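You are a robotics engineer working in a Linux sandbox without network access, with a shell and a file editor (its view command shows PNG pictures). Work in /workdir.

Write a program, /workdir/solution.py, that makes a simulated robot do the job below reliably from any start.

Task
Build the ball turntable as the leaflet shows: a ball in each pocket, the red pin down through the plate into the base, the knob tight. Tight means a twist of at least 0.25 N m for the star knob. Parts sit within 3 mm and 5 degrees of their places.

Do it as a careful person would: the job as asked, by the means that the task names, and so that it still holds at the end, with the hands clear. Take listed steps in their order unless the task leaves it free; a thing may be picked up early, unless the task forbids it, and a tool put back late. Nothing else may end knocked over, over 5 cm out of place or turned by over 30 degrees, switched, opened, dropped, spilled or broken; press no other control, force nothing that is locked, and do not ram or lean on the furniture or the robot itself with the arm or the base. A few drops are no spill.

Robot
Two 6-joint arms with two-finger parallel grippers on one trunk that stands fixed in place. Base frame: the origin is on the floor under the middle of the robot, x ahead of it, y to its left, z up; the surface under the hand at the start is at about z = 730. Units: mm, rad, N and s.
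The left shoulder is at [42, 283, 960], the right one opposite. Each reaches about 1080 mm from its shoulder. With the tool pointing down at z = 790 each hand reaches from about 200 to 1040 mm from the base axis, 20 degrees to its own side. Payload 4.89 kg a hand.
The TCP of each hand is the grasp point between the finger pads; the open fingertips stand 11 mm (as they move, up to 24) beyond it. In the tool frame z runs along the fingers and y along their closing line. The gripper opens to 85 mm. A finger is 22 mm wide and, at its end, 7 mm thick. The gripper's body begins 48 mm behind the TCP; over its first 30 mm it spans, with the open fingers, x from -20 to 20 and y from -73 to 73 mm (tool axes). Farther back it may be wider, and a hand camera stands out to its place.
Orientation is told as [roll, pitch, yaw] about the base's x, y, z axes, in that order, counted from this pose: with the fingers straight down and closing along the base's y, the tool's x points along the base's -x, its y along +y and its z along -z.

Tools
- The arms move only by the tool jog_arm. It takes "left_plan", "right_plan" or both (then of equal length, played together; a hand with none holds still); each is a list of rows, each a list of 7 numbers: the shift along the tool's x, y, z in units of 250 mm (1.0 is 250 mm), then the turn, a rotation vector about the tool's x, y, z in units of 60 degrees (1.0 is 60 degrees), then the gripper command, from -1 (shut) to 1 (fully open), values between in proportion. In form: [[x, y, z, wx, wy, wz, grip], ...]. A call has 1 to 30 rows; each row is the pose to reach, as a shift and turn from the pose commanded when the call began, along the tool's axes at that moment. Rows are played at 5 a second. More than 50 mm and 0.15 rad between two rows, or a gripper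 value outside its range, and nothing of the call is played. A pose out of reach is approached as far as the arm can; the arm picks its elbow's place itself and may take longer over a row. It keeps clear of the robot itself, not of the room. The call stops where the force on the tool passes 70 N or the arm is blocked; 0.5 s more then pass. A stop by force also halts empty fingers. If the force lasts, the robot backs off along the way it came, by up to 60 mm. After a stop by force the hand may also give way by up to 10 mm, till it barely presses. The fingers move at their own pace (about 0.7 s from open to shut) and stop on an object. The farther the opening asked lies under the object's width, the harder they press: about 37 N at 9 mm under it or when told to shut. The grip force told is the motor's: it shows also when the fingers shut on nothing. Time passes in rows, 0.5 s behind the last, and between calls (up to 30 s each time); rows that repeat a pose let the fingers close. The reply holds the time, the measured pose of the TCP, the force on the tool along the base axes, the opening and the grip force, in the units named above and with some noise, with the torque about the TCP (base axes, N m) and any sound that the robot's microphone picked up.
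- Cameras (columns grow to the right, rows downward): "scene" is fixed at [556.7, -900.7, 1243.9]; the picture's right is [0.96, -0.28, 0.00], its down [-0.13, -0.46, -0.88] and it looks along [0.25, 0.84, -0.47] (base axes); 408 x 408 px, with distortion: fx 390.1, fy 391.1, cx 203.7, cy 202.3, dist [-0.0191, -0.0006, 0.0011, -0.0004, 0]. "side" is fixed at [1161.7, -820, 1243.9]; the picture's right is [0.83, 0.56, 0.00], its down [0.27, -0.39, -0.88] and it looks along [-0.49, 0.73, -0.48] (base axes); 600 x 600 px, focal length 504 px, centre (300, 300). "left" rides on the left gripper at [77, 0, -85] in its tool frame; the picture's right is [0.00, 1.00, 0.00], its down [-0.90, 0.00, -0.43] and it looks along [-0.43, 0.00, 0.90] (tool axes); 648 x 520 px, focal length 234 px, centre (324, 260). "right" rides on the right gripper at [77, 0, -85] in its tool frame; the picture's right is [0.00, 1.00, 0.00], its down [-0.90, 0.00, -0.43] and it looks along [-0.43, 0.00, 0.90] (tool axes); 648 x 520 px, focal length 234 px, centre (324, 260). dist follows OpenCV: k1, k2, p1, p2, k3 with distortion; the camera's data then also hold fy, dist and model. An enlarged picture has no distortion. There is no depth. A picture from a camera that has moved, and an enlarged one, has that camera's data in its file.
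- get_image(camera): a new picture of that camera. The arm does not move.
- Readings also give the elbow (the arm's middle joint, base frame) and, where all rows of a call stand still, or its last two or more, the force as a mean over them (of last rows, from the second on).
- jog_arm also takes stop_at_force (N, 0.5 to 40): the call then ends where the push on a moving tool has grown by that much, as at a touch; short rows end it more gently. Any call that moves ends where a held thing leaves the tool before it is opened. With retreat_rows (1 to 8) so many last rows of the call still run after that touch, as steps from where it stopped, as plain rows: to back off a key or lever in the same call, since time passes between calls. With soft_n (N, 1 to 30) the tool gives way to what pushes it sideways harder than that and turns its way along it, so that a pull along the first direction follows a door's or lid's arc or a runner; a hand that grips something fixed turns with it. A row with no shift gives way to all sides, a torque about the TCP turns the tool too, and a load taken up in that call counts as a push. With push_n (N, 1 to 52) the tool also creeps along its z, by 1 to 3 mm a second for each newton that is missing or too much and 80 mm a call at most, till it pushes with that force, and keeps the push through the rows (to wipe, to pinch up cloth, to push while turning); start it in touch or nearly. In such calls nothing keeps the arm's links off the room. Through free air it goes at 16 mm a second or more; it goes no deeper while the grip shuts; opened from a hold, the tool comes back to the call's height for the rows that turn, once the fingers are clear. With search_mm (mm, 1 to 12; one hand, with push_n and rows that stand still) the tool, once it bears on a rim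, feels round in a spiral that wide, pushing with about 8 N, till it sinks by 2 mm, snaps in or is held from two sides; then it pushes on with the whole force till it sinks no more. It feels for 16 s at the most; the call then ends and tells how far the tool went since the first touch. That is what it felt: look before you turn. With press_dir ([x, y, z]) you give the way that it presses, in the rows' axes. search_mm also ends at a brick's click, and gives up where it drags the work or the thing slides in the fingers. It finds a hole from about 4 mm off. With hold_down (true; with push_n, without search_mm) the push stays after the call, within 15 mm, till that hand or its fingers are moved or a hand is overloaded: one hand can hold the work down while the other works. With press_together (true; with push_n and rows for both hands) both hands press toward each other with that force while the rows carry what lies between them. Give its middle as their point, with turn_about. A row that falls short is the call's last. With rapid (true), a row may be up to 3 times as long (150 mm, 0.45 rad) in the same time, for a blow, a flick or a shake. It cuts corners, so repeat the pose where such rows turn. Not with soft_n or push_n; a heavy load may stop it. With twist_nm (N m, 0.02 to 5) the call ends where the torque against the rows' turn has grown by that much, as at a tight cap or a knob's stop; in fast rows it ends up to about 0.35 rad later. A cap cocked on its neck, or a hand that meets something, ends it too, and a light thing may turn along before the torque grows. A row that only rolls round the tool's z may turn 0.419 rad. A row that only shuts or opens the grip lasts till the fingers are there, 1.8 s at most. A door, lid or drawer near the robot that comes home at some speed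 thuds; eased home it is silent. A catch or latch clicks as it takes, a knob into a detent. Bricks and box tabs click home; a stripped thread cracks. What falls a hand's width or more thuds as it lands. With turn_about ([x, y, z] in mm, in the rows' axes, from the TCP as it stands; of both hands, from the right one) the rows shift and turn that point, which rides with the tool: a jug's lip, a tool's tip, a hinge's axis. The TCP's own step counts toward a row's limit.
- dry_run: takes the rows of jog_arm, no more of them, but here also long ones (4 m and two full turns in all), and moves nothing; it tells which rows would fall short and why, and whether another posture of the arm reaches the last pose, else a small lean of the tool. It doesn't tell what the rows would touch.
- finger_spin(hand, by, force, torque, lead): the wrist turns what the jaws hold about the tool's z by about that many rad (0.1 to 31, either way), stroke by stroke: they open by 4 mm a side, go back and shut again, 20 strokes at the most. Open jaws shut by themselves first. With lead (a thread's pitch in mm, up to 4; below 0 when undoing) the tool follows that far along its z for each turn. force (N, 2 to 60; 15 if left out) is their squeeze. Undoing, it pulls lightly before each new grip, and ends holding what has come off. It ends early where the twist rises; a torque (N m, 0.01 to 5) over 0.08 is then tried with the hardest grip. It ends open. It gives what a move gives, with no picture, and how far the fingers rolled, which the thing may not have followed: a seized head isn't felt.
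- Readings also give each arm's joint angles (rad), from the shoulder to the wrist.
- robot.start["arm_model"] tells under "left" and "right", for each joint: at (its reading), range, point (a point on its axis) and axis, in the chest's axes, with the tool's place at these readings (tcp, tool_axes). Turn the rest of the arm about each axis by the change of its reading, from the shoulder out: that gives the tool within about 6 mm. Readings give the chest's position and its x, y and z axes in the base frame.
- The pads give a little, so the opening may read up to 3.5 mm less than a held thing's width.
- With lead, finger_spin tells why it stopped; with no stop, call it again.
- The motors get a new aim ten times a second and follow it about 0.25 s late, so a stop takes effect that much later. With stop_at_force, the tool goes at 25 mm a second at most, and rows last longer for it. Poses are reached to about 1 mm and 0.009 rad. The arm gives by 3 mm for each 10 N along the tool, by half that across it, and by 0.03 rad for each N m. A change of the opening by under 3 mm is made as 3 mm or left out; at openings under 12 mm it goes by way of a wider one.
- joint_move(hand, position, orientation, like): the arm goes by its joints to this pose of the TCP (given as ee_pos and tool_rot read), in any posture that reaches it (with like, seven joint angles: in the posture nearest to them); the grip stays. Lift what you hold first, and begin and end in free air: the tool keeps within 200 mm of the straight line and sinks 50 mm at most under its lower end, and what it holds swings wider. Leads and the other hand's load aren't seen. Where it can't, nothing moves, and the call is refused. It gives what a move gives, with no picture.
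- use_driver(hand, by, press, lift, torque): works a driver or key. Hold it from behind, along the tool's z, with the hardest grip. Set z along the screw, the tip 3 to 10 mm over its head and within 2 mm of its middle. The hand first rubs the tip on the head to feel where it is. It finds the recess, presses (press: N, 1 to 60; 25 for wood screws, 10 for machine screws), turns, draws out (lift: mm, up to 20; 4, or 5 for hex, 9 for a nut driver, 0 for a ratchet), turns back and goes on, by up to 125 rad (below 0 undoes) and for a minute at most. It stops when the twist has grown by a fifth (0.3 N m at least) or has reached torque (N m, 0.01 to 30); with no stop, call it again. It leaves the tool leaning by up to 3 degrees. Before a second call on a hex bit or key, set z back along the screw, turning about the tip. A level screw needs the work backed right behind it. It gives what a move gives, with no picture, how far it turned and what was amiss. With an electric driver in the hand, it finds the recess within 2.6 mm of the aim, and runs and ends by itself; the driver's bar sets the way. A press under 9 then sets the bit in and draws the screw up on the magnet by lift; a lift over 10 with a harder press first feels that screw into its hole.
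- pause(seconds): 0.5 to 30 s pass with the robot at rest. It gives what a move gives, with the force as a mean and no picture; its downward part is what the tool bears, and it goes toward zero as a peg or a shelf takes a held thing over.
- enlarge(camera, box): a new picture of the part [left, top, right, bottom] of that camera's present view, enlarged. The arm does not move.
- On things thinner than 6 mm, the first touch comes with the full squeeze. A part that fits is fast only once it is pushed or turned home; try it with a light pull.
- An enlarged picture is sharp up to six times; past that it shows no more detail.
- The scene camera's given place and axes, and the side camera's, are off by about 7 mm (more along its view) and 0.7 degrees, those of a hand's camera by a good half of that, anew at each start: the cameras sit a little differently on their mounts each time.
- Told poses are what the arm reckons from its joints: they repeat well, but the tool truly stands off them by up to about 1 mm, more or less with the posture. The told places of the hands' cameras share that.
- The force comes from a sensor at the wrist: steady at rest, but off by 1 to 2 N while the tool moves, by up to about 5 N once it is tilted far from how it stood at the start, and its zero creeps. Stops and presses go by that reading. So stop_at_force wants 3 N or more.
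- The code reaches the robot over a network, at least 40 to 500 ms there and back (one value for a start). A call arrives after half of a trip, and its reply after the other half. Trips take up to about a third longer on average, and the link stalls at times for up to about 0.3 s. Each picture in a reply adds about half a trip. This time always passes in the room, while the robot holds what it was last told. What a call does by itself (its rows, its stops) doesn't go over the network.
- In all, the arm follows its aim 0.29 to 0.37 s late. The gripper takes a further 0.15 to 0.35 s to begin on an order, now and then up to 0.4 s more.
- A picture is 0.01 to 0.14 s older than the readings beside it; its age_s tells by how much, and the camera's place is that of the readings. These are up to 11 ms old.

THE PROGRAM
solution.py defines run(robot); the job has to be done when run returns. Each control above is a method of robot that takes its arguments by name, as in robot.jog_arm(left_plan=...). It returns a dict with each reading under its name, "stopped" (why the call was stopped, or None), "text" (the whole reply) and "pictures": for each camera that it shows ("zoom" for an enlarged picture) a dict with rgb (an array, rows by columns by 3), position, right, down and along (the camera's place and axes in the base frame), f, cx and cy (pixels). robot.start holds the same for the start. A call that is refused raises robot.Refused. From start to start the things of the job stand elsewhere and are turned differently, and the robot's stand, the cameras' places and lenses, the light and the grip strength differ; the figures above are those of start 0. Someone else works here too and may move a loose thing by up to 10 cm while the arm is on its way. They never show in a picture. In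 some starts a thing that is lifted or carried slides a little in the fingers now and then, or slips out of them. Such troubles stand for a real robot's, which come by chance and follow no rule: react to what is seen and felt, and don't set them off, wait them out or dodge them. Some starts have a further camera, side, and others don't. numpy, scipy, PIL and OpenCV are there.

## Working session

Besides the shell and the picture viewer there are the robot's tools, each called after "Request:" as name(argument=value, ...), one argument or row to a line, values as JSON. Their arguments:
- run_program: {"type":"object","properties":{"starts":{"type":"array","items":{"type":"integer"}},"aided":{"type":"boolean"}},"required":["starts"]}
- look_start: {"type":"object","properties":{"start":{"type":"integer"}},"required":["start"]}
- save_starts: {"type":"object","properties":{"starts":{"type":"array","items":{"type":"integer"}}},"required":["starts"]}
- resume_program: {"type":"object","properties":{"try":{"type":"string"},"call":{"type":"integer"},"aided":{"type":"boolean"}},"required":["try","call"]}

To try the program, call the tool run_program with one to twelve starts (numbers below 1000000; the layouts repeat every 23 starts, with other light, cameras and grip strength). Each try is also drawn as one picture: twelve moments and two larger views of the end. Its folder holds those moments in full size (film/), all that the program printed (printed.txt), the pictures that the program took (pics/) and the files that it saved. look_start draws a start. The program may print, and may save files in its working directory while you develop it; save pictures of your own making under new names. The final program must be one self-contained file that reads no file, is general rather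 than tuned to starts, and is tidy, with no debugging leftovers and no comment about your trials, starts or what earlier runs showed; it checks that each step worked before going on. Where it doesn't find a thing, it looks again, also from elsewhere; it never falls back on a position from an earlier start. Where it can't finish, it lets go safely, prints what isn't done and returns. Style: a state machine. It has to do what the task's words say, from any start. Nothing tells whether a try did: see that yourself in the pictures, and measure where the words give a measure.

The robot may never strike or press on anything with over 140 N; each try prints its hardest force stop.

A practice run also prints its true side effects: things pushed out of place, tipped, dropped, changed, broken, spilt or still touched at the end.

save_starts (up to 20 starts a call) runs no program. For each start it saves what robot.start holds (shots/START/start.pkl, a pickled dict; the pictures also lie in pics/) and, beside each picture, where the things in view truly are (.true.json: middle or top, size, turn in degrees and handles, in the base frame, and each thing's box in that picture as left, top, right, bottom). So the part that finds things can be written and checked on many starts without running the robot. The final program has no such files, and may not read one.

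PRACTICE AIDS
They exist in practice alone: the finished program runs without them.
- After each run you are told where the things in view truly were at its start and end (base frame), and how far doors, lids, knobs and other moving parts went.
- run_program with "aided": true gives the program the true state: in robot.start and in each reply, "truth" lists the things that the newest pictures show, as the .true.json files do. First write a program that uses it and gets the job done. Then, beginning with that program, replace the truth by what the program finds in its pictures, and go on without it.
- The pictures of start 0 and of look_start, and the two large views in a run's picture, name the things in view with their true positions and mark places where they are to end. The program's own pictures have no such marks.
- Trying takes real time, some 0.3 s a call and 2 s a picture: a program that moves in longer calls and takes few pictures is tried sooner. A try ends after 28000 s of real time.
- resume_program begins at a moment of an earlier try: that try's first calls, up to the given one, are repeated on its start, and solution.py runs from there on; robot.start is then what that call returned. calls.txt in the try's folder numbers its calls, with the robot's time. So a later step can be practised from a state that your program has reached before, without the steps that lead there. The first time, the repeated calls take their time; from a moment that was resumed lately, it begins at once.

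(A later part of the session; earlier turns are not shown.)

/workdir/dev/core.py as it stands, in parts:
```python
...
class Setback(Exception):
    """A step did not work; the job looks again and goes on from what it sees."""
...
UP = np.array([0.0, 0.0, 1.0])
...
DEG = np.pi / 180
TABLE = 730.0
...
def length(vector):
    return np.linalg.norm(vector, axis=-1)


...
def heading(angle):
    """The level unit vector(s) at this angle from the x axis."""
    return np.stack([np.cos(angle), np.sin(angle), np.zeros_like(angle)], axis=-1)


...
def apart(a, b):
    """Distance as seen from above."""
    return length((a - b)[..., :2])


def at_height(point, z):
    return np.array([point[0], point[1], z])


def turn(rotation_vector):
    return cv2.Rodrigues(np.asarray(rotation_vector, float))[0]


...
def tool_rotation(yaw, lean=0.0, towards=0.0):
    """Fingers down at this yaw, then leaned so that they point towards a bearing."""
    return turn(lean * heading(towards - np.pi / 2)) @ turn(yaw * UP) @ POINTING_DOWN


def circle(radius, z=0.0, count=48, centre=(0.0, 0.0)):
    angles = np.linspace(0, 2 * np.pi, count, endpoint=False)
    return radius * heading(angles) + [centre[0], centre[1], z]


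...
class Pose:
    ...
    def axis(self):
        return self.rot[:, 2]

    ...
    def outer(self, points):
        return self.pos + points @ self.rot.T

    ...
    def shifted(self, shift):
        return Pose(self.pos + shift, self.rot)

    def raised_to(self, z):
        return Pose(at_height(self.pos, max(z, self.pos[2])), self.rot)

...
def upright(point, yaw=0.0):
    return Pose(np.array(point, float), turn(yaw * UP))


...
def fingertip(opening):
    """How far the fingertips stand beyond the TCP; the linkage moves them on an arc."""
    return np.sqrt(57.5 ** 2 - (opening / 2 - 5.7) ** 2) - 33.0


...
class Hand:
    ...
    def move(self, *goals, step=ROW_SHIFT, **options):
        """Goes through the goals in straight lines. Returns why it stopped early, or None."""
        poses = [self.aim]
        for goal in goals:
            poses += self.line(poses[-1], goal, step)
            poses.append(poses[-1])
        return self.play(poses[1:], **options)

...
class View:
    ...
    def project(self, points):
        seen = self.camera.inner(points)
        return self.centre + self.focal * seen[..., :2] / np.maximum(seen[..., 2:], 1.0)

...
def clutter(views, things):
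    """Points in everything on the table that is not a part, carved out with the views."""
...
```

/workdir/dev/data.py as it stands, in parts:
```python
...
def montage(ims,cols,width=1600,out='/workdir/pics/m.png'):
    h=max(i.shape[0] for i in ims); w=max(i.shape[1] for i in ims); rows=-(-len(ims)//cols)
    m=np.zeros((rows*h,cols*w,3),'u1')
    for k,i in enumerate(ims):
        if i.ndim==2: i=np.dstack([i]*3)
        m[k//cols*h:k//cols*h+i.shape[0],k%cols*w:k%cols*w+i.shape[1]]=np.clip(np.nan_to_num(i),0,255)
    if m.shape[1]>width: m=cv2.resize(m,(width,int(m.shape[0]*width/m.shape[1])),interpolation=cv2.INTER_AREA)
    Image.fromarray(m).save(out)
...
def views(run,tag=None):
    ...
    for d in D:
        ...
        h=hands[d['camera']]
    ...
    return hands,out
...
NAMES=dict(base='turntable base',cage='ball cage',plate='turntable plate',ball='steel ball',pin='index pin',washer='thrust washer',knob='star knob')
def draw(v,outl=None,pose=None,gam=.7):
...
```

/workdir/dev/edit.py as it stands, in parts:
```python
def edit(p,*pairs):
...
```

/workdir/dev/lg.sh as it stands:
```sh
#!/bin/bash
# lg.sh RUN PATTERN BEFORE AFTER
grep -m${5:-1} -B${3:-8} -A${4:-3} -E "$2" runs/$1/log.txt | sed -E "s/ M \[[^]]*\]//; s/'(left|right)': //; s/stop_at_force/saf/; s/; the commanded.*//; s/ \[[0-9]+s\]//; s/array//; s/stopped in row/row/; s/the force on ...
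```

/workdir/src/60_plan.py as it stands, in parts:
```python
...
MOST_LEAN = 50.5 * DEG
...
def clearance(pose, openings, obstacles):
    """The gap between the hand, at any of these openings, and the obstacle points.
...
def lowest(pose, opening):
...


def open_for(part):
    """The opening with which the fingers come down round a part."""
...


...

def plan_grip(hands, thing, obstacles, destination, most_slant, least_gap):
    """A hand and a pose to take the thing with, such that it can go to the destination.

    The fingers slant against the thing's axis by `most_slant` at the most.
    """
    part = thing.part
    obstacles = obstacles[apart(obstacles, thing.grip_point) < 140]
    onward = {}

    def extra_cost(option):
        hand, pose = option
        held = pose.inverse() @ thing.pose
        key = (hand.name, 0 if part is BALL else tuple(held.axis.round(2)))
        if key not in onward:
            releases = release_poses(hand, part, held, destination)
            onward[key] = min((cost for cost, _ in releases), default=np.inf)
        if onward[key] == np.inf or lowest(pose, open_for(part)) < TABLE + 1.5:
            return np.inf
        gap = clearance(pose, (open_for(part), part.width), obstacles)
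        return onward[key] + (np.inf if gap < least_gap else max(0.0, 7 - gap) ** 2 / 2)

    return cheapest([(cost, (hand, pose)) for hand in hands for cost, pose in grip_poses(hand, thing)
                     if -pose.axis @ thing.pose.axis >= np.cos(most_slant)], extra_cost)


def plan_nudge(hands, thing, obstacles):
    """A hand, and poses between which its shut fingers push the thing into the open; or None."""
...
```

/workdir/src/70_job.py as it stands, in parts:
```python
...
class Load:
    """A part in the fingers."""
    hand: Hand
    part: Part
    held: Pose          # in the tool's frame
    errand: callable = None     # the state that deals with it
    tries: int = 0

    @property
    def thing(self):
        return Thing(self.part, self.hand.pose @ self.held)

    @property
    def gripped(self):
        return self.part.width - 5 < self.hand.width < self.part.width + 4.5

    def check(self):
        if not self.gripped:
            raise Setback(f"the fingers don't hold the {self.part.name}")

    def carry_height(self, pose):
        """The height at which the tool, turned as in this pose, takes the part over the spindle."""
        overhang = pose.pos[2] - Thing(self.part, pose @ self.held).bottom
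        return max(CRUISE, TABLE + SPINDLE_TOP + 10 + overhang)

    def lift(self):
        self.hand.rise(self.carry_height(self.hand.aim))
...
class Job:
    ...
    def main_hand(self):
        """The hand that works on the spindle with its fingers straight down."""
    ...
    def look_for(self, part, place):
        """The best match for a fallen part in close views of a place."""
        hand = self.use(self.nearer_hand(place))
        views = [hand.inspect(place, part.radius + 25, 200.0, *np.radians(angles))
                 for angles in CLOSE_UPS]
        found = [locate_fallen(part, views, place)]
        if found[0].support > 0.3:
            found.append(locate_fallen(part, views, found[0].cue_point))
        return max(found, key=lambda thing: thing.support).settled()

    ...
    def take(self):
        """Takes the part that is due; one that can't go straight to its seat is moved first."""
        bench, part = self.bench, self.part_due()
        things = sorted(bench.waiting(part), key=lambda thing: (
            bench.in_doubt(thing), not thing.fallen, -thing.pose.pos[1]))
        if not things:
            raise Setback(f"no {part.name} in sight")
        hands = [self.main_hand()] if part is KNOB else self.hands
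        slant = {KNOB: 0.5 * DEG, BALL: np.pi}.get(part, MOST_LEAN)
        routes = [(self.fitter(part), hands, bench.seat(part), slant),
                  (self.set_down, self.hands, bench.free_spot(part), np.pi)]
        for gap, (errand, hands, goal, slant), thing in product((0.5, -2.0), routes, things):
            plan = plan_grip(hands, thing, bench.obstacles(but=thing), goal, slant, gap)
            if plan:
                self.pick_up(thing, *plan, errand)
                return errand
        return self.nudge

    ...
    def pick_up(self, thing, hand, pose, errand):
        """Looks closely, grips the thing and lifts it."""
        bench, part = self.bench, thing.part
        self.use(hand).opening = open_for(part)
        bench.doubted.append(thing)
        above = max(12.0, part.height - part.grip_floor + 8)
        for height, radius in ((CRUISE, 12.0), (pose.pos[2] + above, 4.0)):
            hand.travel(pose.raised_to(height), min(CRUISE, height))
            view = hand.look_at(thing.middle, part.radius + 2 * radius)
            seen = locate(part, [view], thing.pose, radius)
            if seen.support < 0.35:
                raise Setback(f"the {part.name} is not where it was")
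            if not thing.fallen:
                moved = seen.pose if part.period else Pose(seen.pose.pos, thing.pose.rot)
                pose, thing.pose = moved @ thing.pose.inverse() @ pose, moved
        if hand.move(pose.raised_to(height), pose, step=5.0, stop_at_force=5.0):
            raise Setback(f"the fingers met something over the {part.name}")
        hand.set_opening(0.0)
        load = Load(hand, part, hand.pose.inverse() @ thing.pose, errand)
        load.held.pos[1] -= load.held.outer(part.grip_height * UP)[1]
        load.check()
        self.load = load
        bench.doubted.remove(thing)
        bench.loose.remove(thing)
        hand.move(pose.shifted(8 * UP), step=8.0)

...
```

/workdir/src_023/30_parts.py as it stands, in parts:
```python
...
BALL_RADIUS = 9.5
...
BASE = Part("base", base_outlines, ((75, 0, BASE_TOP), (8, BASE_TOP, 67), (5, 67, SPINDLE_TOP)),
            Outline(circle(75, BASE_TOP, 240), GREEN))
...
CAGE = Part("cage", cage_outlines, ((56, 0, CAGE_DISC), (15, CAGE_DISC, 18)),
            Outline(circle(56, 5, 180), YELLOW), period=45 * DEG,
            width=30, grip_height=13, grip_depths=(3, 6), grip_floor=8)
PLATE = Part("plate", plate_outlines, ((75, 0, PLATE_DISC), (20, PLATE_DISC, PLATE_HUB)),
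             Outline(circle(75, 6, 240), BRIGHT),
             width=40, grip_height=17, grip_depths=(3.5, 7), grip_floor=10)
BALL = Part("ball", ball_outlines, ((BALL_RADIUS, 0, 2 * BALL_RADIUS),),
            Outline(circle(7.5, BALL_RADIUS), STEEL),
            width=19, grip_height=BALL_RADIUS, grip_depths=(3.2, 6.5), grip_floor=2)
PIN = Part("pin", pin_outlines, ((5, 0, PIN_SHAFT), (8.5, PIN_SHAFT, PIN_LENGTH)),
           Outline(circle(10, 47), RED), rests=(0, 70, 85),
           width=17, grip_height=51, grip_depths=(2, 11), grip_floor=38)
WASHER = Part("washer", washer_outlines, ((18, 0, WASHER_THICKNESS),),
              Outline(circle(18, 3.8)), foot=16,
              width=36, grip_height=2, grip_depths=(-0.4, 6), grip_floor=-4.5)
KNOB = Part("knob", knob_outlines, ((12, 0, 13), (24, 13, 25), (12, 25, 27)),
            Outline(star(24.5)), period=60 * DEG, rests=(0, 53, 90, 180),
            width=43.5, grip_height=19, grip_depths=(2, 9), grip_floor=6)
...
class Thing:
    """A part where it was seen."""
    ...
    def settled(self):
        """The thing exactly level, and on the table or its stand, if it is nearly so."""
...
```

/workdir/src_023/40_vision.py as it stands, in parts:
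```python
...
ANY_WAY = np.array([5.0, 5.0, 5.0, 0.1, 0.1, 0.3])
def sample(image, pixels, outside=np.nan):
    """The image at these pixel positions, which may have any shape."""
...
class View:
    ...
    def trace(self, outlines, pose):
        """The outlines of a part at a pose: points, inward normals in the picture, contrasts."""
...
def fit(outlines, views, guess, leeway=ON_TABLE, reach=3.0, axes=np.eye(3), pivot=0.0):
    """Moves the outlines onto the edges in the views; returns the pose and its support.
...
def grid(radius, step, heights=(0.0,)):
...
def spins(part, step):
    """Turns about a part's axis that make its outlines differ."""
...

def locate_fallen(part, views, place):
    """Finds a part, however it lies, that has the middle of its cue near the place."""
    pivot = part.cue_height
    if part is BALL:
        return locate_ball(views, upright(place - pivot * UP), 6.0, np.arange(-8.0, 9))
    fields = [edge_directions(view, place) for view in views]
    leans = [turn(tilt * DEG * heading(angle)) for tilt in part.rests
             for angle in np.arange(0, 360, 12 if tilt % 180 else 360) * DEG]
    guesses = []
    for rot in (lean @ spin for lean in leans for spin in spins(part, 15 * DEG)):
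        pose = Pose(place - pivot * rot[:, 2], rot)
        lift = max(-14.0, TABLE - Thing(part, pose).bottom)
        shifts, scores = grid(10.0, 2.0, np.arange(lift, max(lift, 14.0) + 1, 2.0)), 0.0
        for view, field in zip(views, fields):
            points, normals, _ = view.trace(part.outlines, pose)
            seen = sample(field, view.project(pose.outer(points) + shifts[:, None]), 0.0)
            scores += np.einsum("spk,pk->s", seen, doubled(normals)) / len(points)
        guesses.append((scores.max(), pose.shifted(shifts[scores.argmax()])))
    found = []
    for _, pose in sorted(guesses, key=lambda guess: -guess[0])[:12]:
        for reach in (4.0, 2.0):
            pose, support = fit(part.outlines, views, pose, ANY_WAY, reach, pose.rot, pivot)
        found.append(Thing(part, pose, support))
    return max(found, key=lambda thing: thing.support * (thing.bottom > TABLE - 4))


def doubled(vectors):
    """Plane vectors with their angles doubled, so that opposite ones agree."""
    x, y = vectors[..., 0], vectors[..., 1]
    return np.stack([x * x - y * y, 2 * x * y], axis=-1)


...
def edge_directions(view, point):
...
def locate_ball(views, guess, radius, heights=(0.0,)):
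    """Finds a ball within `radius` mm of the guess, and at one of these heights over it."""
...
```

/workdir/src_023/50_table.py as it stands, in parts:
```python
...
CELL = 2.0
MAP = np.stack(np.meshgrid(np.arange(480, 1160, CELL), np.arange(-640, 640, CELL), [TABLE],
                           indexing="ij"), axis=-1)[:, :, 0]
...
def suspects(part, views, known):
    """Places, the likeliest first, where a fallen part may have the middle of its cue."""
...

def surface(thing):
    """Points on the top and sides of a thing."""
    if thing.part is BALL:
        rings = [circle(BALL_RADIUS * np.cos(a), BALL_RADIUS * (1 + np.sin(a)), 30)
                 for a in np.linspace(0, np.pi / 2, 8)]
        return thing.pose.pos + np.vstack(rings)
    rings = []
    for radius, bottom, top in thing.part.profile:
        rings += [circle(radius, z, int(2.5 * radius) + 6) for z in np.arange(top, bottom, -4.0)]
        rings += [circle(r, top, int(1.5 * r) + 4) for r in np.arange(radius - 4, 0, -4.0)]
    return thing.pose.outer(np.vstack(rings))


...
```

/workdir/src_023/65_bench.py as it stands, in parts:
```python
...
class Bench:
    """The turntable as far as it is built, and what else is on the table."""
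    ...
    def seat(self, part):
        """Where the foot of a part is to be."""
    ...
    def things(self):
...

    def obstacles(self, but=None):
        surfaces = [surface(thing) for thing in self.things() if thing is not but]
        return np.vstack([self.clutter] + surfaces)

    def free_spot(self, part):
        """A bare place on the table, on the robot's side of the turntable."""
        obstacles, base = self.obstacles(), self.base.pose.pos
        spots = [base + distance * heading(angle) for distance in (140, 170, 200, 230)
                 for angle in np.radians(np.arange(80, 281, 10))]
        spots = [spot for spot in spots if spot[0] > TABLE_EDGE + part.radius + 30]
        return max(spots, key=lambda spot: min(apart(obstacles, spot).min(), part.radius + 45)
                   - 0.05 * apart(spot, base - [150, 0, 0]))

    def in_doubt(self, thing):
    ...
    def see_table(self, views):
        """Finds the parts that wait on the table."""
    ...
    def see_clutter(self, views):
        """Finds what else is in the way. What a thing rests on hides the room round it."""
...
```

```bash
cd /workdir; cat > dev/ev2.sh <<'EOF'
#!/bin/bash
for d in "$@"; do echo "== $d"; grep -E '^# (PRINT|STATE (nudge|set_down)|loose)' runs/$d/log.txt | python3 -c "
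import sys,re,ast
last=None
for l in sys.stdin:
    l=l[2:].strip()
    if l.startswith('loose'):
        L=ast.literal_eval(l[6:].replace('np.float64','')); L=[x for x in L if x[3]>0 or x[1][2] not in (730,746) or (x[0]=='washer' and x[1][2]!=746)]
        if not L: continue
        l='  found '+str(L)
    l=l.replace('PRINT ','')
    if 'todo' in l or \"don't hold\" in l and 'INJECT' in (last or ''): last=l; continue
    last=l; print(l[:130])
" | uniq -c | cut -c6- | head -${N:-30}; done
EOF
chmod +x dev/ev2.sh; N=36 dev/ev2.sh 023_start123 023_start126 023_start138; N=12 dev/ev2.sh 023_start124 023_start125 023_start140 023_start141 023_start143
```

```text
== 023_start123
 1 INJECT ball 3 10 [687.6  34.1 747.8]
 1 INJECT pin 11 17 [ 895.5 -278.   767.2]
 1   found [('pin', [693, 10, 737], 0.84, 89.1)]
 1 STATE set_down 307
 1   found [('pin', [707, 52, 734], 0.8, 84.0)]
 1 INJECT washer 12 16 [911.  -87.1 756.1]
 1   found [('washer', [865, 22, 777], 0.7, 0.0)]
 1 INJECT knob 16 20 [606.5  11.9 751.8]
 1   found [('knob', [872, 0, 765], 0.77, 0.0)]
 1 take: the knob is not where it was
 1   found [('knob', [872, 0, 765], 0.79, 0.0)]
 1 take: the knob is not where it was
 1   found [('knob', [872, 0, 765], 0.77, 0.0)]
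 1 take: the knob is not where it was
 1   found [('knob', [872, 0, 765], 0.79, 0.0)]
 1 take: the knob is not where it was
 1   found [('knob', [872, 0, 765], 0.76, 0.0)]
 1 take: the knob is not where it was
 1   found [('knob', [872, 0, 765], 0.78, 0.0)]
 1 take: the knob is not where it was
 1   found [('knob', [872, 0, 765], 0.77, 0.0)]
 1 take: the knob is not where it was
 1   found [('knob', [872, 0, 765], 0.8, 0.0)]
 1 take: the knob is not where it was
 1 Not done: fit the knob, tighten, straighten pin
== 023_start126
 1 INJECT ball 4 12 [ 991.3 -116.8  747.4]
 1 INJECT plate 5 9 [936.3 265.6 750.2]
 1 INJECT pin 4 9 [753.8 -51.6 766.9]
 1   found [('pin', [693, -67, 738], 0.74, 89.7)]
 1 INJECT washer 6 11 [927.5 -81.6 756.3]
 1   found [('washer', [896, -25, 730], 0.67, 0.0)]
 1 take: the fingers met something over the washer
 1   found [('washer', [896, -25, 730], 0.65, 0.0)]
 1 take: the fingers met something over the washer
 1   found [('washer', [896, -25, 730], 0.65, 0.0)]
 1 take: the fingers met something over the washer
 1   found [('washer', [896, -25, 730], 0.7, 0.0)]
 1 take: the fingers met something over the washer
 1   found [('washer', [896, -25, 730], 0.59, 0.0)]
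 1 take: the fingers met something over the washer
 1   found [('washer', [896, -25, 730], 0.68, 0.0)]
 1 take: the fingers met something over the washer
 1   found [('washer', [896, -25, 730], 0.66, 0.0)]
 1 take: the fingers met something over the washer
 1   found [('washer', [896, -25, 730], 0.65, 0.0)]
 1 take: the fingers met something over the washer
 1 Not done: fit the washer, fit the knob, tighten, straighten pin
== 023_start138
 1 INJECT ball 7 14 [ 844.4 -377.7  747.9]
 1 INJECT plate 4 8 [880.5 107.8 749.7]
 1 INJECT pin 8 15 [ 947.3 -329.5  767.5]
 1   found [('pin', [887, -236, 734], 0.86, 67.9)]
 1 STATE nudge 341
 1 nudge: no way to take the pin
 1   found [('pin', [887, -236, 734], 0.86, 68.0)]
 1 STATE nudge 423
 1 nudge: no way to take the pin
 1   found [('pin', [887, -237, 734], 0.86, 67.9)]
 1 STATE nudge 505
 1 nudge: no way to take the pin
 1   found [('pin', [886, -236, 734], 0.87, 68.0)]
 1 STATE nudge 587
 1 nudge: no way to take the pin
 1   found [('pin', [886, -236, 734], 0.86, 68.0)]
 1 STATE nudge 669
 1 nudge: no way to take the pin
 1   found [('pin', [886, -236, 734], 0.86, 68.0)]
 1 STATE nudge 751
 1 nudge: no way to take the pin
 1   found [('pin', [887, -237, 734], 0.87, 68.0)]
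 1 STATE nudge 834
 1 nudge: no way to take the pin
 1   found [('pin', [886, -236, 734], 0.82, 67.9)]
 1 STATE nudge 916
 1 nudge: no way to take the pin
 1 Not done: fit the pin, fit the washer, fit the knob, tighten, straighten pin
== 023_start124
 1 INJECT ball 9 16 [ 836.5 -324.4  747.4]
 1 INJECT plate 4 8 [850.9 145.8 749.4]
 1 INJECT pin 10 16 [ 777.1 -353.6  767.6]
 1   found [('pin', [784, -162, 738], 0.83, 90.0)]
 1 STATE set_down 359
 1   found [('pin', [709, -46, 737], 0.83, 88.8)]
 1 STATE set_down 399
 1   found [('pin', [711, -45, 734], 0.85, 83.6)]
 1 INJECT washer 4 12 [ 932.8 -210.3  756.7]
 1   found [('washer', [914, -170, 733], 0.89, 10.6)]
 1 INJECT knob 14 20 [710.7  75.  751.3]
 1   found [('knob', [811, -12, 777], 0.85, 0.0)]
== 023_start125
 1 INJECT ball 3 11 [ 716.1 -132.2  746.7]
 1 INJECT plate 4 8 [903.1 107.7 749.7]
 1 INJECT pin 5 10 [ 693.6 -177.1  767.7]
 1   found [('pin', [683, -150, 737], 0.79, 88.5)]
 1 STATE set_down 359
 1   found [('pin', [713, -113, 738], 0.86, 90.2)]
 1 STATE set_down 398
 1   found [('pin', [714, -119, 738], 0.79, 89.6)]
 1 INJECT washer 4 12 [ 937.6 -227.7  755.2]
 1   found [('washer', [920, -202, 734], 0.89, 13.1)]
 1 INJECT knob 14 19 [645.7 -75.  750.3]
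 1   found [('knob', [815, -90, 785], 0.74, 53.5)]
== 023_start140
 1 INJECT ball 8 17 [ 792.2 -276.2  747.1]
 1   found [('ball', [838, -159, 739], 0.62, 0.0)]
 1 INJECT plate 4 8 [919.  242.1 749.6]
 1 INJECT pin 6 15 [ 703.2 -210.2  766.7]
 1   found [('pin', [724, -125, 745], 0.79, 84.6)]
 1 INJECT washer 6 11 [ 919.9 -102.1  756. ]
 1   found [('washer', [892, -40, 730], 0.76, 0.0)]
 1 INJECT knob 3 20 [668.3 -10.1 751.2]
 1   found [('knob', [713, -43, 756], 0.79, 179.6)]
 1 STATE set_down 483
 1 The turntable is built.
== 023_start141
 1 INJECT ball 11 15 [ 636.9 -201.7  747.7]
 1   found [('ball', [881, -15, 745], 0.68, 0.0)]
 1 STATE nudge 212
 1 nudge: no way to take the ball
 1   found [('ball', [881, -15, 744], 0.62, 0.0)]
 1 STATE nudge 296
 1 nudge: no way to take the ball
 1   found [('ball', [881, -16, 745], 0.66, 0.0)]
 1 STATE nudge 379
 1 nudge: no way to take the ball
 1   found [('ball', [881, -16, 745], 0.7, 0.0)]
 1 STATE nudge 460
== 023_start143
 1 INJECT ball 4 10 [ 682.7 -151.7  747.5]
 1 INJECT plate 4 8 [895.3  97.9 749. ]
 1 INJECT pin 8 12 [ 964.5 -143.2  767. ]
 1   found [('pin', [650, -206, 734], 0.83, 84.0)]
 1 INJECT washer 6 12 [ 918.4 -222.6  756.4]
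 1   found [('washer', [920, -189, 732], 0.77, 9.5)]
 1 take: the washer is not where it was
 1   found [('washer', [980, -146, 730], 0.74, 0.0)]
 1 take: no knob in sight
 1 INJECT knob 12 20 [ 595.9 -249.4  750.4]
 1 The turntable is built.
```

```bash
cd /workdir && W=200 dev/lg.sh 023_start126 "fingers met" 8 0 2; W=200 dev/lg.sh 023_start143 "no knob in sight" 3 0; grep -E "^# loose" runs/023_start143/log.txt | grep -o "('knob'[^)]*)" | tr '\n' ' '
```

```text
# STATE take 402
403 935.0  {4} [896.5, -26.0, 848.5] [0.002, -0.173, 1.69] F [-0.7, -0.8, -0.6] w 54.4 0.0 
404 enlarge pick_up<take
# seen pick_up washer [896.9 -25.3 730. ] moved [0.4 0.4 0. ] sup 0.58 tilt 0.0 truth- (([0.1, 0.3, 0. ]), 0, -13.0)
405 936.6  {3} [896.3, -26.0, 770.7] [0.002, -0.173, 1.69] F [-0.1, -0.5, -0.1] w 54.4 0.0 
406 enlarge pick_up<take
# seen pick_up washer [897.  -25.4 730. ] moved [0.5 0.3 0. ] sup 0.68 tilt 0.0 truth- (([-0. ,  0.4,  0. ]), 0, -13.0)
407 938.4  {7, 'saf': 5.0} [896.4, -26.1, 767.8] [0.002, -0.173, 1.69] F [0.0, -0.5, 1.2] w 54.4 0.1 row 5 (right hand): TOUCH
# PRINT take: the fingers met something over the washer
--
492 1160.1  {14} [520.2, 440.9, 1008.9] [-0.005, -0.002, 0.003] F [0.5, 0.7, 0.5] w 85.2 0.1 
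493 1164.1  {15} [896.4, -26.1, 847.8] [0.004, -0.178, 1.693] F [-0.5, -0.9, -0.2] w 54.4 0.2 
494 enlarge pick_up<take
# seen pick_up washer [896.9 -25.4 730. ] moved [0.2 0.2 0. ] sup 0.53 tilt 0.0 truth- (([0.1, 0.4, 0. ]), 0, -13.0)
495 1165.7  {3} [896.4, -26.3, 770.7] [0.004, -0.178, 1.693] F [-0.5, -0.8, 0.0] w 54.4 0.1 
496 enlarge pick_up<take
# seen pick_up washer [896.7 -25.4 730. ] moved [-0.   0.2  0. ] sup 0.69 tilt 0.0 truth- (([0.3, 0.4, 0. ]), 0, -13.0)
497 1167.5  {7, 'saf': 5.0} [896.9, -25.8, 767.5] [0.005, -0.18, 1.692] F [-0.6, -0.4, 0.8] w 54.4 0.7 row 6 (right hand): TOUCH
# PRINT take: the fingers met something over the washer
458 enlarge seated<leave_seated<fit_washer
# seen see_seated washer [850.3 -91.8 793.8] moved [-0.2 -0.1  0.8] sup 0.65 tilt 1.6 truth- (([-0.3, -0.2, -0.8]), 180, 131.0)
# STATE take 458
# PRINT take: no knob in sight
('knob', [597, -248, 730], 0.71, np.float64(0.0) ('knob', [597, -249, 730], 0.7, np.float64(0.0) ('knob', [597, -248, 730], 0.7, np.float64(0.0) ('knob', [597, -248, 730], 0.67, np.float64(0.0) ('knob', [597, -248, 730], 0.74, np.float64(0.0) ('knob', [740, -167, 730], 0.59, np.float64(0.0) 
```

```bash
cd /workdir/dev && cat > t_z4.py <<'EOF'
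from data import *
ims=[]
for run,n0,name in (('023_start126',0,'thrust washer'),('023_start138',0,'index pin'),('023_start123',0,'star knob')):
    hands,V=views(run,'look_for'); last=[t for t in V[-1].d['truth'] if t['name']==name] or [t for v in V for t in v.d['truth'] if t['name']==name][-1:]; c=np.array(last[0]['centre'],float)
    V=[v for v in V if any(t['name']==name and length(t['centre']-c)<3 for t in v.d['truth']) and length(v.project(c)-[324,260])<120][:3]
    print(run,[v.d['n'] for v in V],c); ims+=[draw(v) for v in V]; del V
montage(ims,3,1350)
EOF
python3 t_z4.py
```

```text
023_start126 [398, 400, 402] [897. -25. 732.]
023_start138 [337, 339, 341] [ 871. -260.  745.]
023_start123 [464, 466, 468] [873.   1. 790.]
```

View /workdir/pics/m.png

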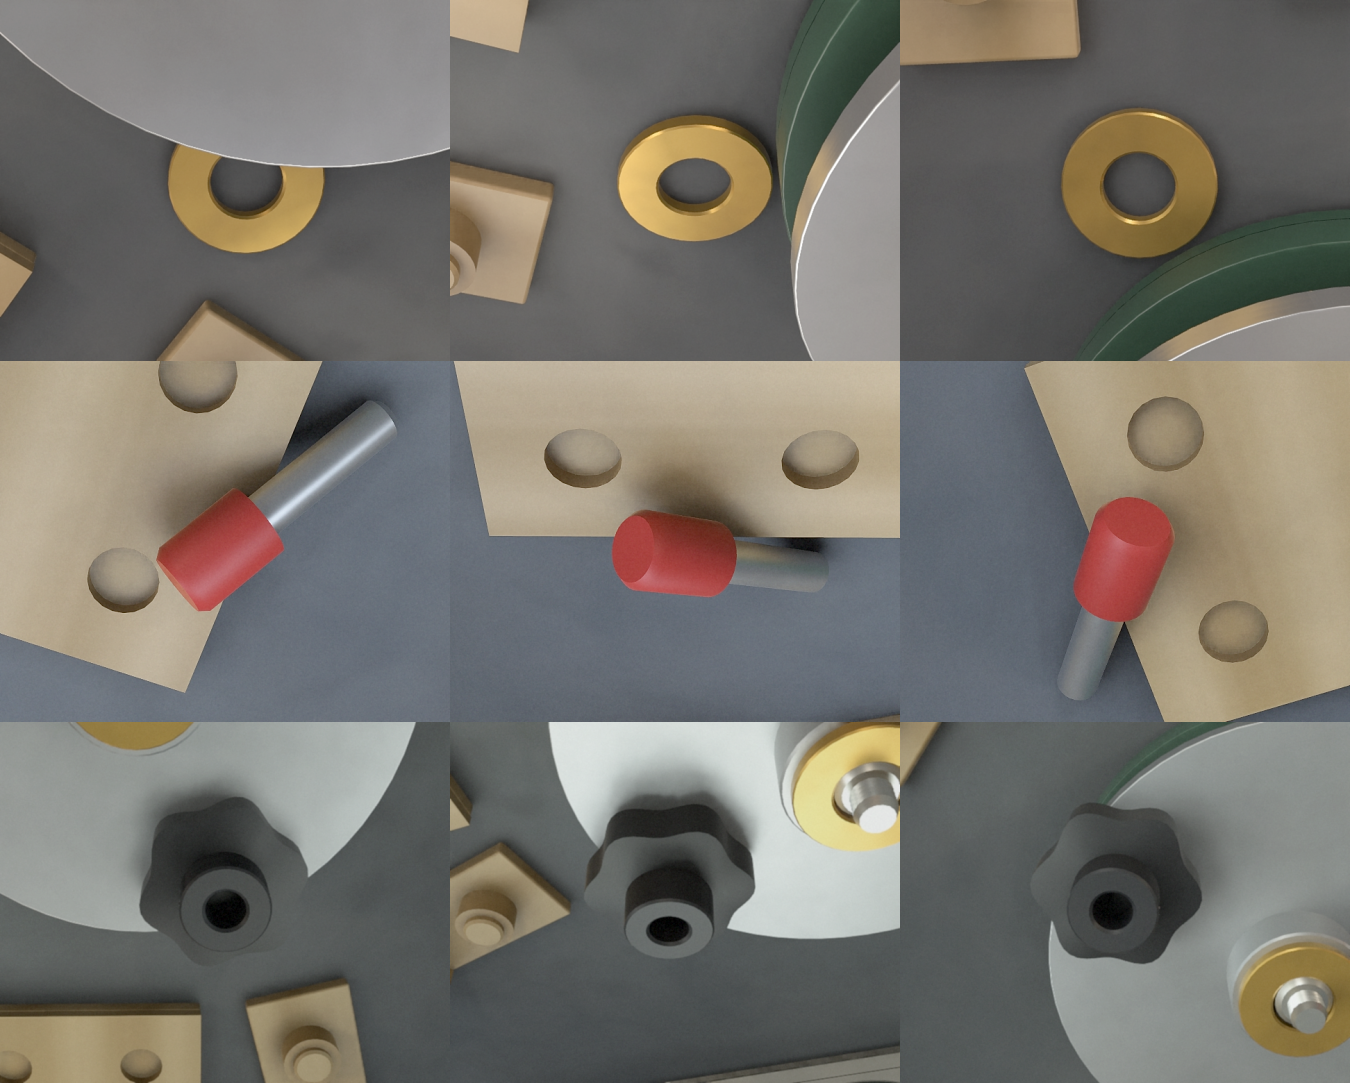

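```bash
cd /workdir && cat > /tmp/e.py <<'EOF'
import sys; sys.path.insert(0,'/workdir/dev')
from edit import edit
edit('30_parts.py',(('    @property\n    def bottom(self):','    @property\n    def fallen'),'''    @property
    def rims(self):
        return self.pose.outer(np.vstack([circle(radius, z, 16)
                                          for radius, *ends in self.part.profile for z in ends]))

    @property
    def bottom(self):
        """The height of its lowest point."""
        return self.rims[:, 2].min()

'''))
edit('40_vision.py',(('def locate_fallen(','def doubled('),''))
edit('50_table.py',('''def surface(thing):''','''def floor_map(things):
    """For each cell of the map, the height up to which the things fill the room over it."""
    floor = np.full(MAP.shape[:2], TABLE, np.float32)
    for thing in things:
        for radius, _, top in thing.part.profile if thing.pose.axis[2] > 0.99 else ():
            under = apart(MAP, thing.pose.pos) < radius - 3
            floor[under] = np.maximum(floor[under], thing.pose.pos[2] + top)
    return floor


def above(floor, points):
    """Whether all of the points are about on or over the floor."""
    cells = (points - MAP[0, 0])[..., 1::-1] / CELL
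    return np.all(points[..., 2] > sample(floor, cells, TABLE) - 4, axis=-1)


def fallen_guesses(part, views, place, floor):
    """For each way that a part may lie, the pose near the place that suits the edges best."""
    fields = [edge_directions(view, place) for view in views]
    leans = [turn(tilt * DEG * heading(angle)) for tilt in part.rests
             for angle in np.arange(0, 360, 12 if tilt % 180 else 360) * DEG]
    guesses = []
    for rot in (lean @ spin for lean in leans for spin in spins(part, 15 * DEG)):
        thing = Thing(part, Pose(place - part.cue_height * rot[:, 2], rot))
        lift = max(-14.0, TABLE - thing.bottom)
        shifts, scores = grid(10.0, 2.0, np.arange(lift, max(lift, 14.0) + 1, 2.0)), 0.0
        for view, directions in zip(views, fields):
            points, normals, _ = view.trace(part.outlines, thing.pose)
            seen = sample(directions, view.project(thing.pose.outer(points) + shifts[:, None]), 0.0)
            scores += np.einsum("spk,pk->s", seen, doubled(normals)) / len(points)
        scores *= above(floor, thing.rims + shifts[:, None])
        guesses.append((scores.max(), thing.pose.shifted(shifts[scores.argmax()])))
    return [pose for _, pose in sorted(guesses, key=lambda guess: -guess[0])]


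def locate_fallen(part, views, place, floor):
    """Finds a part, however it lies on the floor, that has the middle of its cue near the place."""
    found = []
    if part is BALL:
        found.append(locate_ball(views, upright(place - BALL_RADIUS * UP), 6.0, np.arange(-8.0, 9)))
    else:
        for pose in fallen_guesses(part, views, place, floor)[:12]:
            for reach in (4.0, 2.0):
                pose, support = fit(part.outlines, views, pose, ANY_WAY, reach, pose.rot,
                                    part.cue_height)
            found.append(Thing(part, pose, support))
    for thing in found:
        thing.support *= above(floor, thing.rims)
    return max(found, key=lambda thing: thing.support)


def surface(thing):'''))
edit('60_plan.py',("destination, most_slant, least_gap):","destination, most_slant):"),
('''        gap = clearance(pose, (open_for(part), part.width), obstacles)
        return onward[key] + (np.inf if gap < least_gap else max(0.0, 7 - gap) ** 2 / 2)
''','''        gap = clearance(pose, (open_for(part), part.width), obstacles)
        way_down = (clearance(pose.shifted(z * UP), [open_for(part)], obstacles) for z in (12, 24, 36))
        if gap < 0.5 or min(way_down) < 0.5:
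            return np.inf
        return onward[key] + max(0.0, 7 - gap) ** 2 / 2
'''))
edit('65_bench.py',(('    def obstacles(','    def free_spot'),'''    def obstacles(self, but=None, discount=0.0):
        """Points to keep clear of. The clutter seems higher than it is; `discount` lowers it."""
        surfaces = [surface(thing) for thing in self.things() if thing is not but]
        return np.vstack([self.clutter - discount * UP] + surfaces)

'''))
edit('70_job.py',('''        found = [locate_fallen(part, views, place)]
''','''        floor = floor_map(self.bench.things())
        found = [locate_fallen(part, views, place, floor)]
'''),("locate_fallen(part, views, found[0].cue_point)","locate_fallen(part, views, found[0].cue_point, floor)"),
(("        for gap, (errand","            if plan:\n                self.pick_up"),'''        for discount, (errand, hands, goal, slant), thing in product((0, 8, 20), routes, things):
            plan = plan_grip(hands, thing, bench.obstacles(thing, discount), goal, slant)
'''),
('''        hands = [self.main_hand()] if part is KNOB''','''        if things[0].fallen and bench.in_doubt(things[0]) and self.setbacks % 2:
            return self.nudge
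        hands = [self.main_hand()] if part is KNOB'''),
('''        if hand.move(pose.raised_to(height), pose, step=5.0, stop_at_force=5.0):
            raise Setback(f"the fingers met something over the {part.name}")
''','''        if hand.move(pose.raised_to(height), pose, step=5.0, stop_at_force=5.0):
            pose = hand.pose.shifted(0.5 * UP)
            if (thing.grip_point - pose.pos) @ pose.axis > fingertip(part.width) - part.grip_depths[0]:
                raise Setback(f"the fingers met something over the {part.name}")
            hand.move(pose)
'''))
EOF
python3 /tmp/e.py; ./build.sh; cd dev; cat > t_z5.py <<'EOF'
from data import *
import time
for run,part,B in (('023_start126',WASHER,(850,58)),('023_start138',PIN,(850,-92)),('023_start123',KNOB,(850,57.5)),('023_start141',BALL,(850,-42))):
    hands,V=views(run,'look_for'); H=list(hands.values()); name=NAMES[part.name]
    c=np.array({'washer':[897,-25,732],'pin':[871,-260,745],'knob':[873,1,790],'ball':[881,-15,754]}[part.name],float)
    V=[v for v in V if (part is BALL or any(t['name']==name and length(t['centre']-c)<3 for t in v.d['truth'])) and length(v.project(c)-[324,260])<120][:3]
    S=[v for v in views(run,'survey')[1] if v.d['n']<V[0].d['n']][-8:]
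    b=Bench(); b.base=Thing(BASE,upright([*B,730],np.pi)); b.filled=set(range(8))
    for p in (CAGE,PLATE,PIN,WASHER,KNOB):
        if p is part or (part is BALL and p is PLATE): break
        b.fitted[p]=Thing(p,upright(b.seat(p)))
    b.see_table(S); F=floor_map(b.things()); P=suspects(part,S,b.things()); place=min(P,key=lambda p:length(p-c)); t0=time.time()
    th=locate_fallen(part,V,place,F).settled(); print(run,place,round(th.support,2),th.middle-c,th.pose.axis,round(time.time()-t0,1))
    if part is BALL: continue
    b.loose.append(th); b.see_clutter(S)
    for d in (0,8,20):
        t0=time.time(); r=[plan_grip(H,th,b.obstacles(th,d),g,s) for g,s in ((b.seat(part),.5*DEG if part is KNOB else MOST_LEAN),(b.free_spot(part),np.pi))]
        print('  ',d,[p and (p[0].name,p[1].pos,p[1].axis,round(lowest(p[1],part.width),1)) for p in r],round(time.time()-t0,1))
    p=plan_nudge(H,th,b.obstacles(th)); print('   nudge',p and (p[1].pos,p[2].pos)); del V,S
EOF
python3 t_z5.py
```

```text
023_start126 [896. -26. 734.] 0.67 [-0.45 -0.7   0.  ] [0. 0. 1.] 1.6
   0 [None, None] 20.1
   8 [None, None] 19.7
   20 [None, None] 19.6
   nudge None
023_start138 [ 862. -274.  752.] 0.86 [0.57 0.87 0.16] [-0.53 -0.76  0.38] 2.1
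   0 [None, None] 20.3
   8 [None, None] 20.2
   20 [('right', array([ 860.29, -283.29,  772.24]), array([ 0.12,  0.5 , -0.86]), np.float64(742.0)), ('right', array([ 860.29, -283.29,  772.24]), array([ 0.12,  0.5 , -0.86]), np.float64(742.0))] 26.4
   nudge None
023_start123 [872.   0. 788.] 0.67 [-0.59 -0.76 -0.34] [ 0. -0. -1.] 8.9
   0 [None, ('right', array([872.6 ,  -8.91, 801.33]), array([-0.01,  0.64, -0.77]), np.float64(777.2))] 7.4
   8 [None, ('right', array([872.6 ,  -8.91, 801.33]), array([-0.01,  0.64, -0.77]), np.float64(777.2))] 7.6
   20 [None, ('right', array([872.6 ,  -8.91, 801.33]), array([-0.01,  0.64, -0.77]), np.float64(777.2))] 7.4
   nudge None
023_start141 [896. -24. 758.] 0.0 [ 14.1 -15.3   2. ] [0. 0. 1.] 0.4
```

```bash
cd /workdir/dev; sed -e "s/^for run,part,B in .*/for run,part,B in (('023_start126',WASHER,(850,58)),):/" -e '/for d in (0,8,20)/,$d' t_z5.py > t_z6.py; cat >> t_z6.py <<'EOF'
    O=b.obstacles(th); body=surface(th); K=KDTree(O); h=hands['right']
    C=b.clutter[apart(b.clutter,th.middle)<110]; im=np.full((660,660,3),255,'u1')
    for p in O[np.argsort(O[:,2])]:
        if apart(p,th.middle)<110: cv2.circle(im,(int(330+3*(p[0]-897)),int(330-3*(p[1]+25))),3,(int(min(255,(p[2]-730)*6)),120,int(max(0,255-(p[2]-730)*8))),-1)
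    cv2.circle(im,(330,330),54,(0,0,0),2); montage([im],1)
    for a in np.arange(0,360,10):
        way=heading(a*DEG); room=[K.query(body+s*55*way)[0].min() for s in(.25,.5,1)]
        if min(room[:2])>1.5:
            rear=body[body@way<np.min(body@way)+3].mean(axis=0); G=[]
            for lean in np.radians([0,-20,20]):
                rot=turn(lean*way)@tool_rotation(a*DEG+np.pi/2); tips=at_height(rear-14*way,TABLE+2+11*abs(np.sin(lean))); s=Pose(tips-fingertip(0.)*rot[:,2],rot)
                G.append([round(clearance(s.shifted(k*way),[0.],O),1) for k in(0,25,55)])
            print(a,np.round(room,1),np.array(G).tolist())
EOF
python3 t_z6.py
```

```text
023_start126 [896. -26. 734.] 0.67 [-0.45 -0.7   0.  ] [0. 0. 1.] 2.3
0 [ 2.1  6.3 14. ] [[-5.0, -3.6, -1.0], [-6.5, -5.2, -5.1], [0.1, 5.3, 11.7]]
10 [ 2.2  3.1 22.9] [[-1.0, -1.0, -1.0], [-5.1, -5.0, -5.0], [5.9, 7.6, 9.5]]
20 [ 2.4  2.4 22.4] [[-0.8, -0.8, -0.8], [-5.2, -5.2, -5.2], [8.6, 9.0, 7.8]]
30 [ 2.5  2.3 16.7] [[0.6, 0.6, -0.0], [-5.1, -5.2, -5.3], [6.3, 10.3, 6.7]]
200 [1.6 2.5 7.8] [[0.2, -0.0, -0.0], [10.1, 8.5, 9.8], [-5.2, -5.2, -5.2]]
210 [4.  7.1 2. ] [[1.0, 1.0, 1.0], [8.1, 8.3, 9.0], [-5.1, -5.2, -5.2]]
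220 [ 6.4 10.5  2. ] [[-0.9, -0.9, -0.9], [6.3, 8.4, 13.8], [-5.2, -5.2, -5.9]]
230 [8.6 8.8 2. ] [[-1.7, -1.2, -1.0], [4.3, 6.8, 10.7], [-5.2, -5.9, -5.2]]
240 [10.5  8.8  2. ] [[-5.0, -4.5, -1.0], [-1.3, 4.3, 6.8], [-6.4, -6.1, -5.1]]
250 [8.8 5.  2. ] [[-5.9, -5.0, -1.0], [-5.5, 1.9, 1.7], [-6.9, -5.2, -5.2]]
260 [6.9 2.2 2. ] [[-6.2, -5.0, -1.0], [-6.2, 0.1, 1.3], [-6.2, -5.2, -5.1]]
270 [5.3 2.1 2. ] [[-6.8, -5.0, -1.0], [-6.1, -1.9, -1.9], [-6.9, -5.2, -4.7]]
280 [4.4 2.  2. ] [[-6.5, -5.0, -3.0], [-6.5, -4.0, -2.3], [-13.0, -5.1, -2.6]]
290 [4. 2. 2.] [[-9.8, -5.0, -3.0], [-6.6, -4.9, -1.1], [-8.6, -5.2, -0.6]]
300 [4.1 2.  2. ] [[-9.8, -5.0, -3.0], [-6.3, -5.2, -0.5], [-6.6, -5.2, -1.4]]
310 [4.7 2.  2. ] [[-6.6, -5.0, -2.6], [-9.9, -5.1, 1.1], [-6.7, -5.0, -2.4]]
320 [6. 2. 2.] [[-6.4, -5.0, -1.0], [-13.0, -5.2, -3.4], [-7.0, -3.6, -0.9]]
330 [6.9 2.1 2. ] [[-6.4, -5.0, -1.0], [-6.8, -5.1, -5.0], [-6.8, -2.0, 2.1]]
340 [4.9 4.7 2. ] [[-6.6, -5.0, -1.0], [-6.8, -5.2, -4.7], [-6.6, 0.8, 6.2]]
350 [3.1 8.5 4.9] [[-6.6, -5.0, -1.0], [-6.9, -5.2, -4.9], [-4.2, 2.7, 10.2]]
```

View /workdir/pics/m.png

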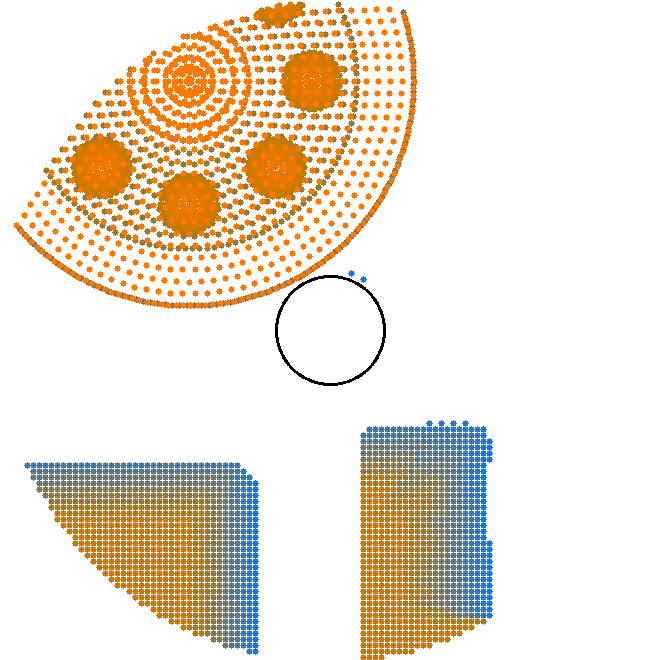

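```bash
cd /workdir && ls && wc -l src/*.py solution.py && cat build.sh && cat dev/t_z6.py
```

```text
__pycache__
build.sh
chk.py
dev
pics
runs
shots
show.py
solution.py
src
src_013
src_016
src_023
start0
   119 src/10_geometry.py
   229 src/20_hand.py
   217 src/30_parts.py
   293 src/40_vision.py
   193 src/50_table.py
   195 src/60_plan.py
   150 src/65_bench.py
   583 src/70_job.py
  1979 solution.py
  3958 total
#!/bin/bash
cd /workdir; cat src/*.py > dev/core.py; cp dev/core.py solution.py
if [ -n "$1" ]; then cat dev/rec.py "$@" >> solution.py; fi
python3 -m py_compile solution.py
from data import *
import time
for run,part,B in (('023_start126',WASHER,(850,58)),):
    hands,V=views(run,'look_for'); H=list(hands.values()); name=NAMES[part.name]
    c=np.array({'washer':[897,-25,732],'pin':[871,-260,745],'knob':[873,1,790],'ball':[881,-15,754]}[part.name],float)
    V=[v for v in V if (part is BALL or any(t['name']==name and length(t['centre']-c)<3 for t in v.d['truth'])) and length(v.project(c)-[324,260])<120][:3]
    S=[v for v in views(run,'survey')[1] if v.d['n']<V[0].d['n']][-8:]
    b=Bench(); b.base=Thing(BASE,upright([*B,730],np.pi)); b.filled=set(range(8))
    for p in (CAGE,PLATE,PIN,WASHER,KNOB):
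        if p is part or (part is BALL and p is PLATE): break
        b.fitted[p]=Thing(p,upright(b.seat(p)))
    b.see_table(S); F=floor_map(b.things()); P=suspects(part,S,b.things()); place=min(P,key=lambda p:length(p-c)); t0=time.time()
    th=locate_fallen(part,V,place,F).settled(); print(run,place,round(th.support,2),th.middle-c,th.pose.axis,round(time.time()-t0,1))
    if part is BALL: continue
    b.loose.append(th); b.see_clutter(S)
    O=b.obstacles(th); body=surface(th); K=KDTree(O); h=hands['right']
    C=b.clutter[apart(b.clutter,th.middle)<110]; im=np.full((660,660,3),255,'u1')
    for p in O[np.argsort(O[:,2])]:
        if apart(p,th.middle)<110: cv2.circle(im,(int(330+3*(p[0]-897)),int(330-3*(p[1]+25))),3,(int(min(255,(p[2]-730)*6)),120,int(max(0,255-(p[2]-730)*8))),-1)
    cv2.circle(im,(330,330),54,(0,0,0),2); montage([im],1)
    for a in np.arange(0,360,10):
        way=heading(a*DEG); room=[K.query(body+s*55*way)[0].min() for s in(.25,.5,1)]
        if min(room[:2])>1.5:
            rear=body[body@way<np.min(body@way)+3].mean(axis=0); G=[]
            for lean in np.radians([0,-20,20]):
                rot=turn(lean*way)@tool_rotation(a*DEG+np.pi/2); tips=at_height(rear-14*way,TABLE+2+11*abs(np.sin(lean))); s=Pose(tips-fingertip(0.)*rot[:,2],rot)
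                G.append([round(clearance(s.shifted(k*way),[0.],O),1) for k in(0,25,55)])
            print(a,np.round(room,1),np.array(G).tolist())
```

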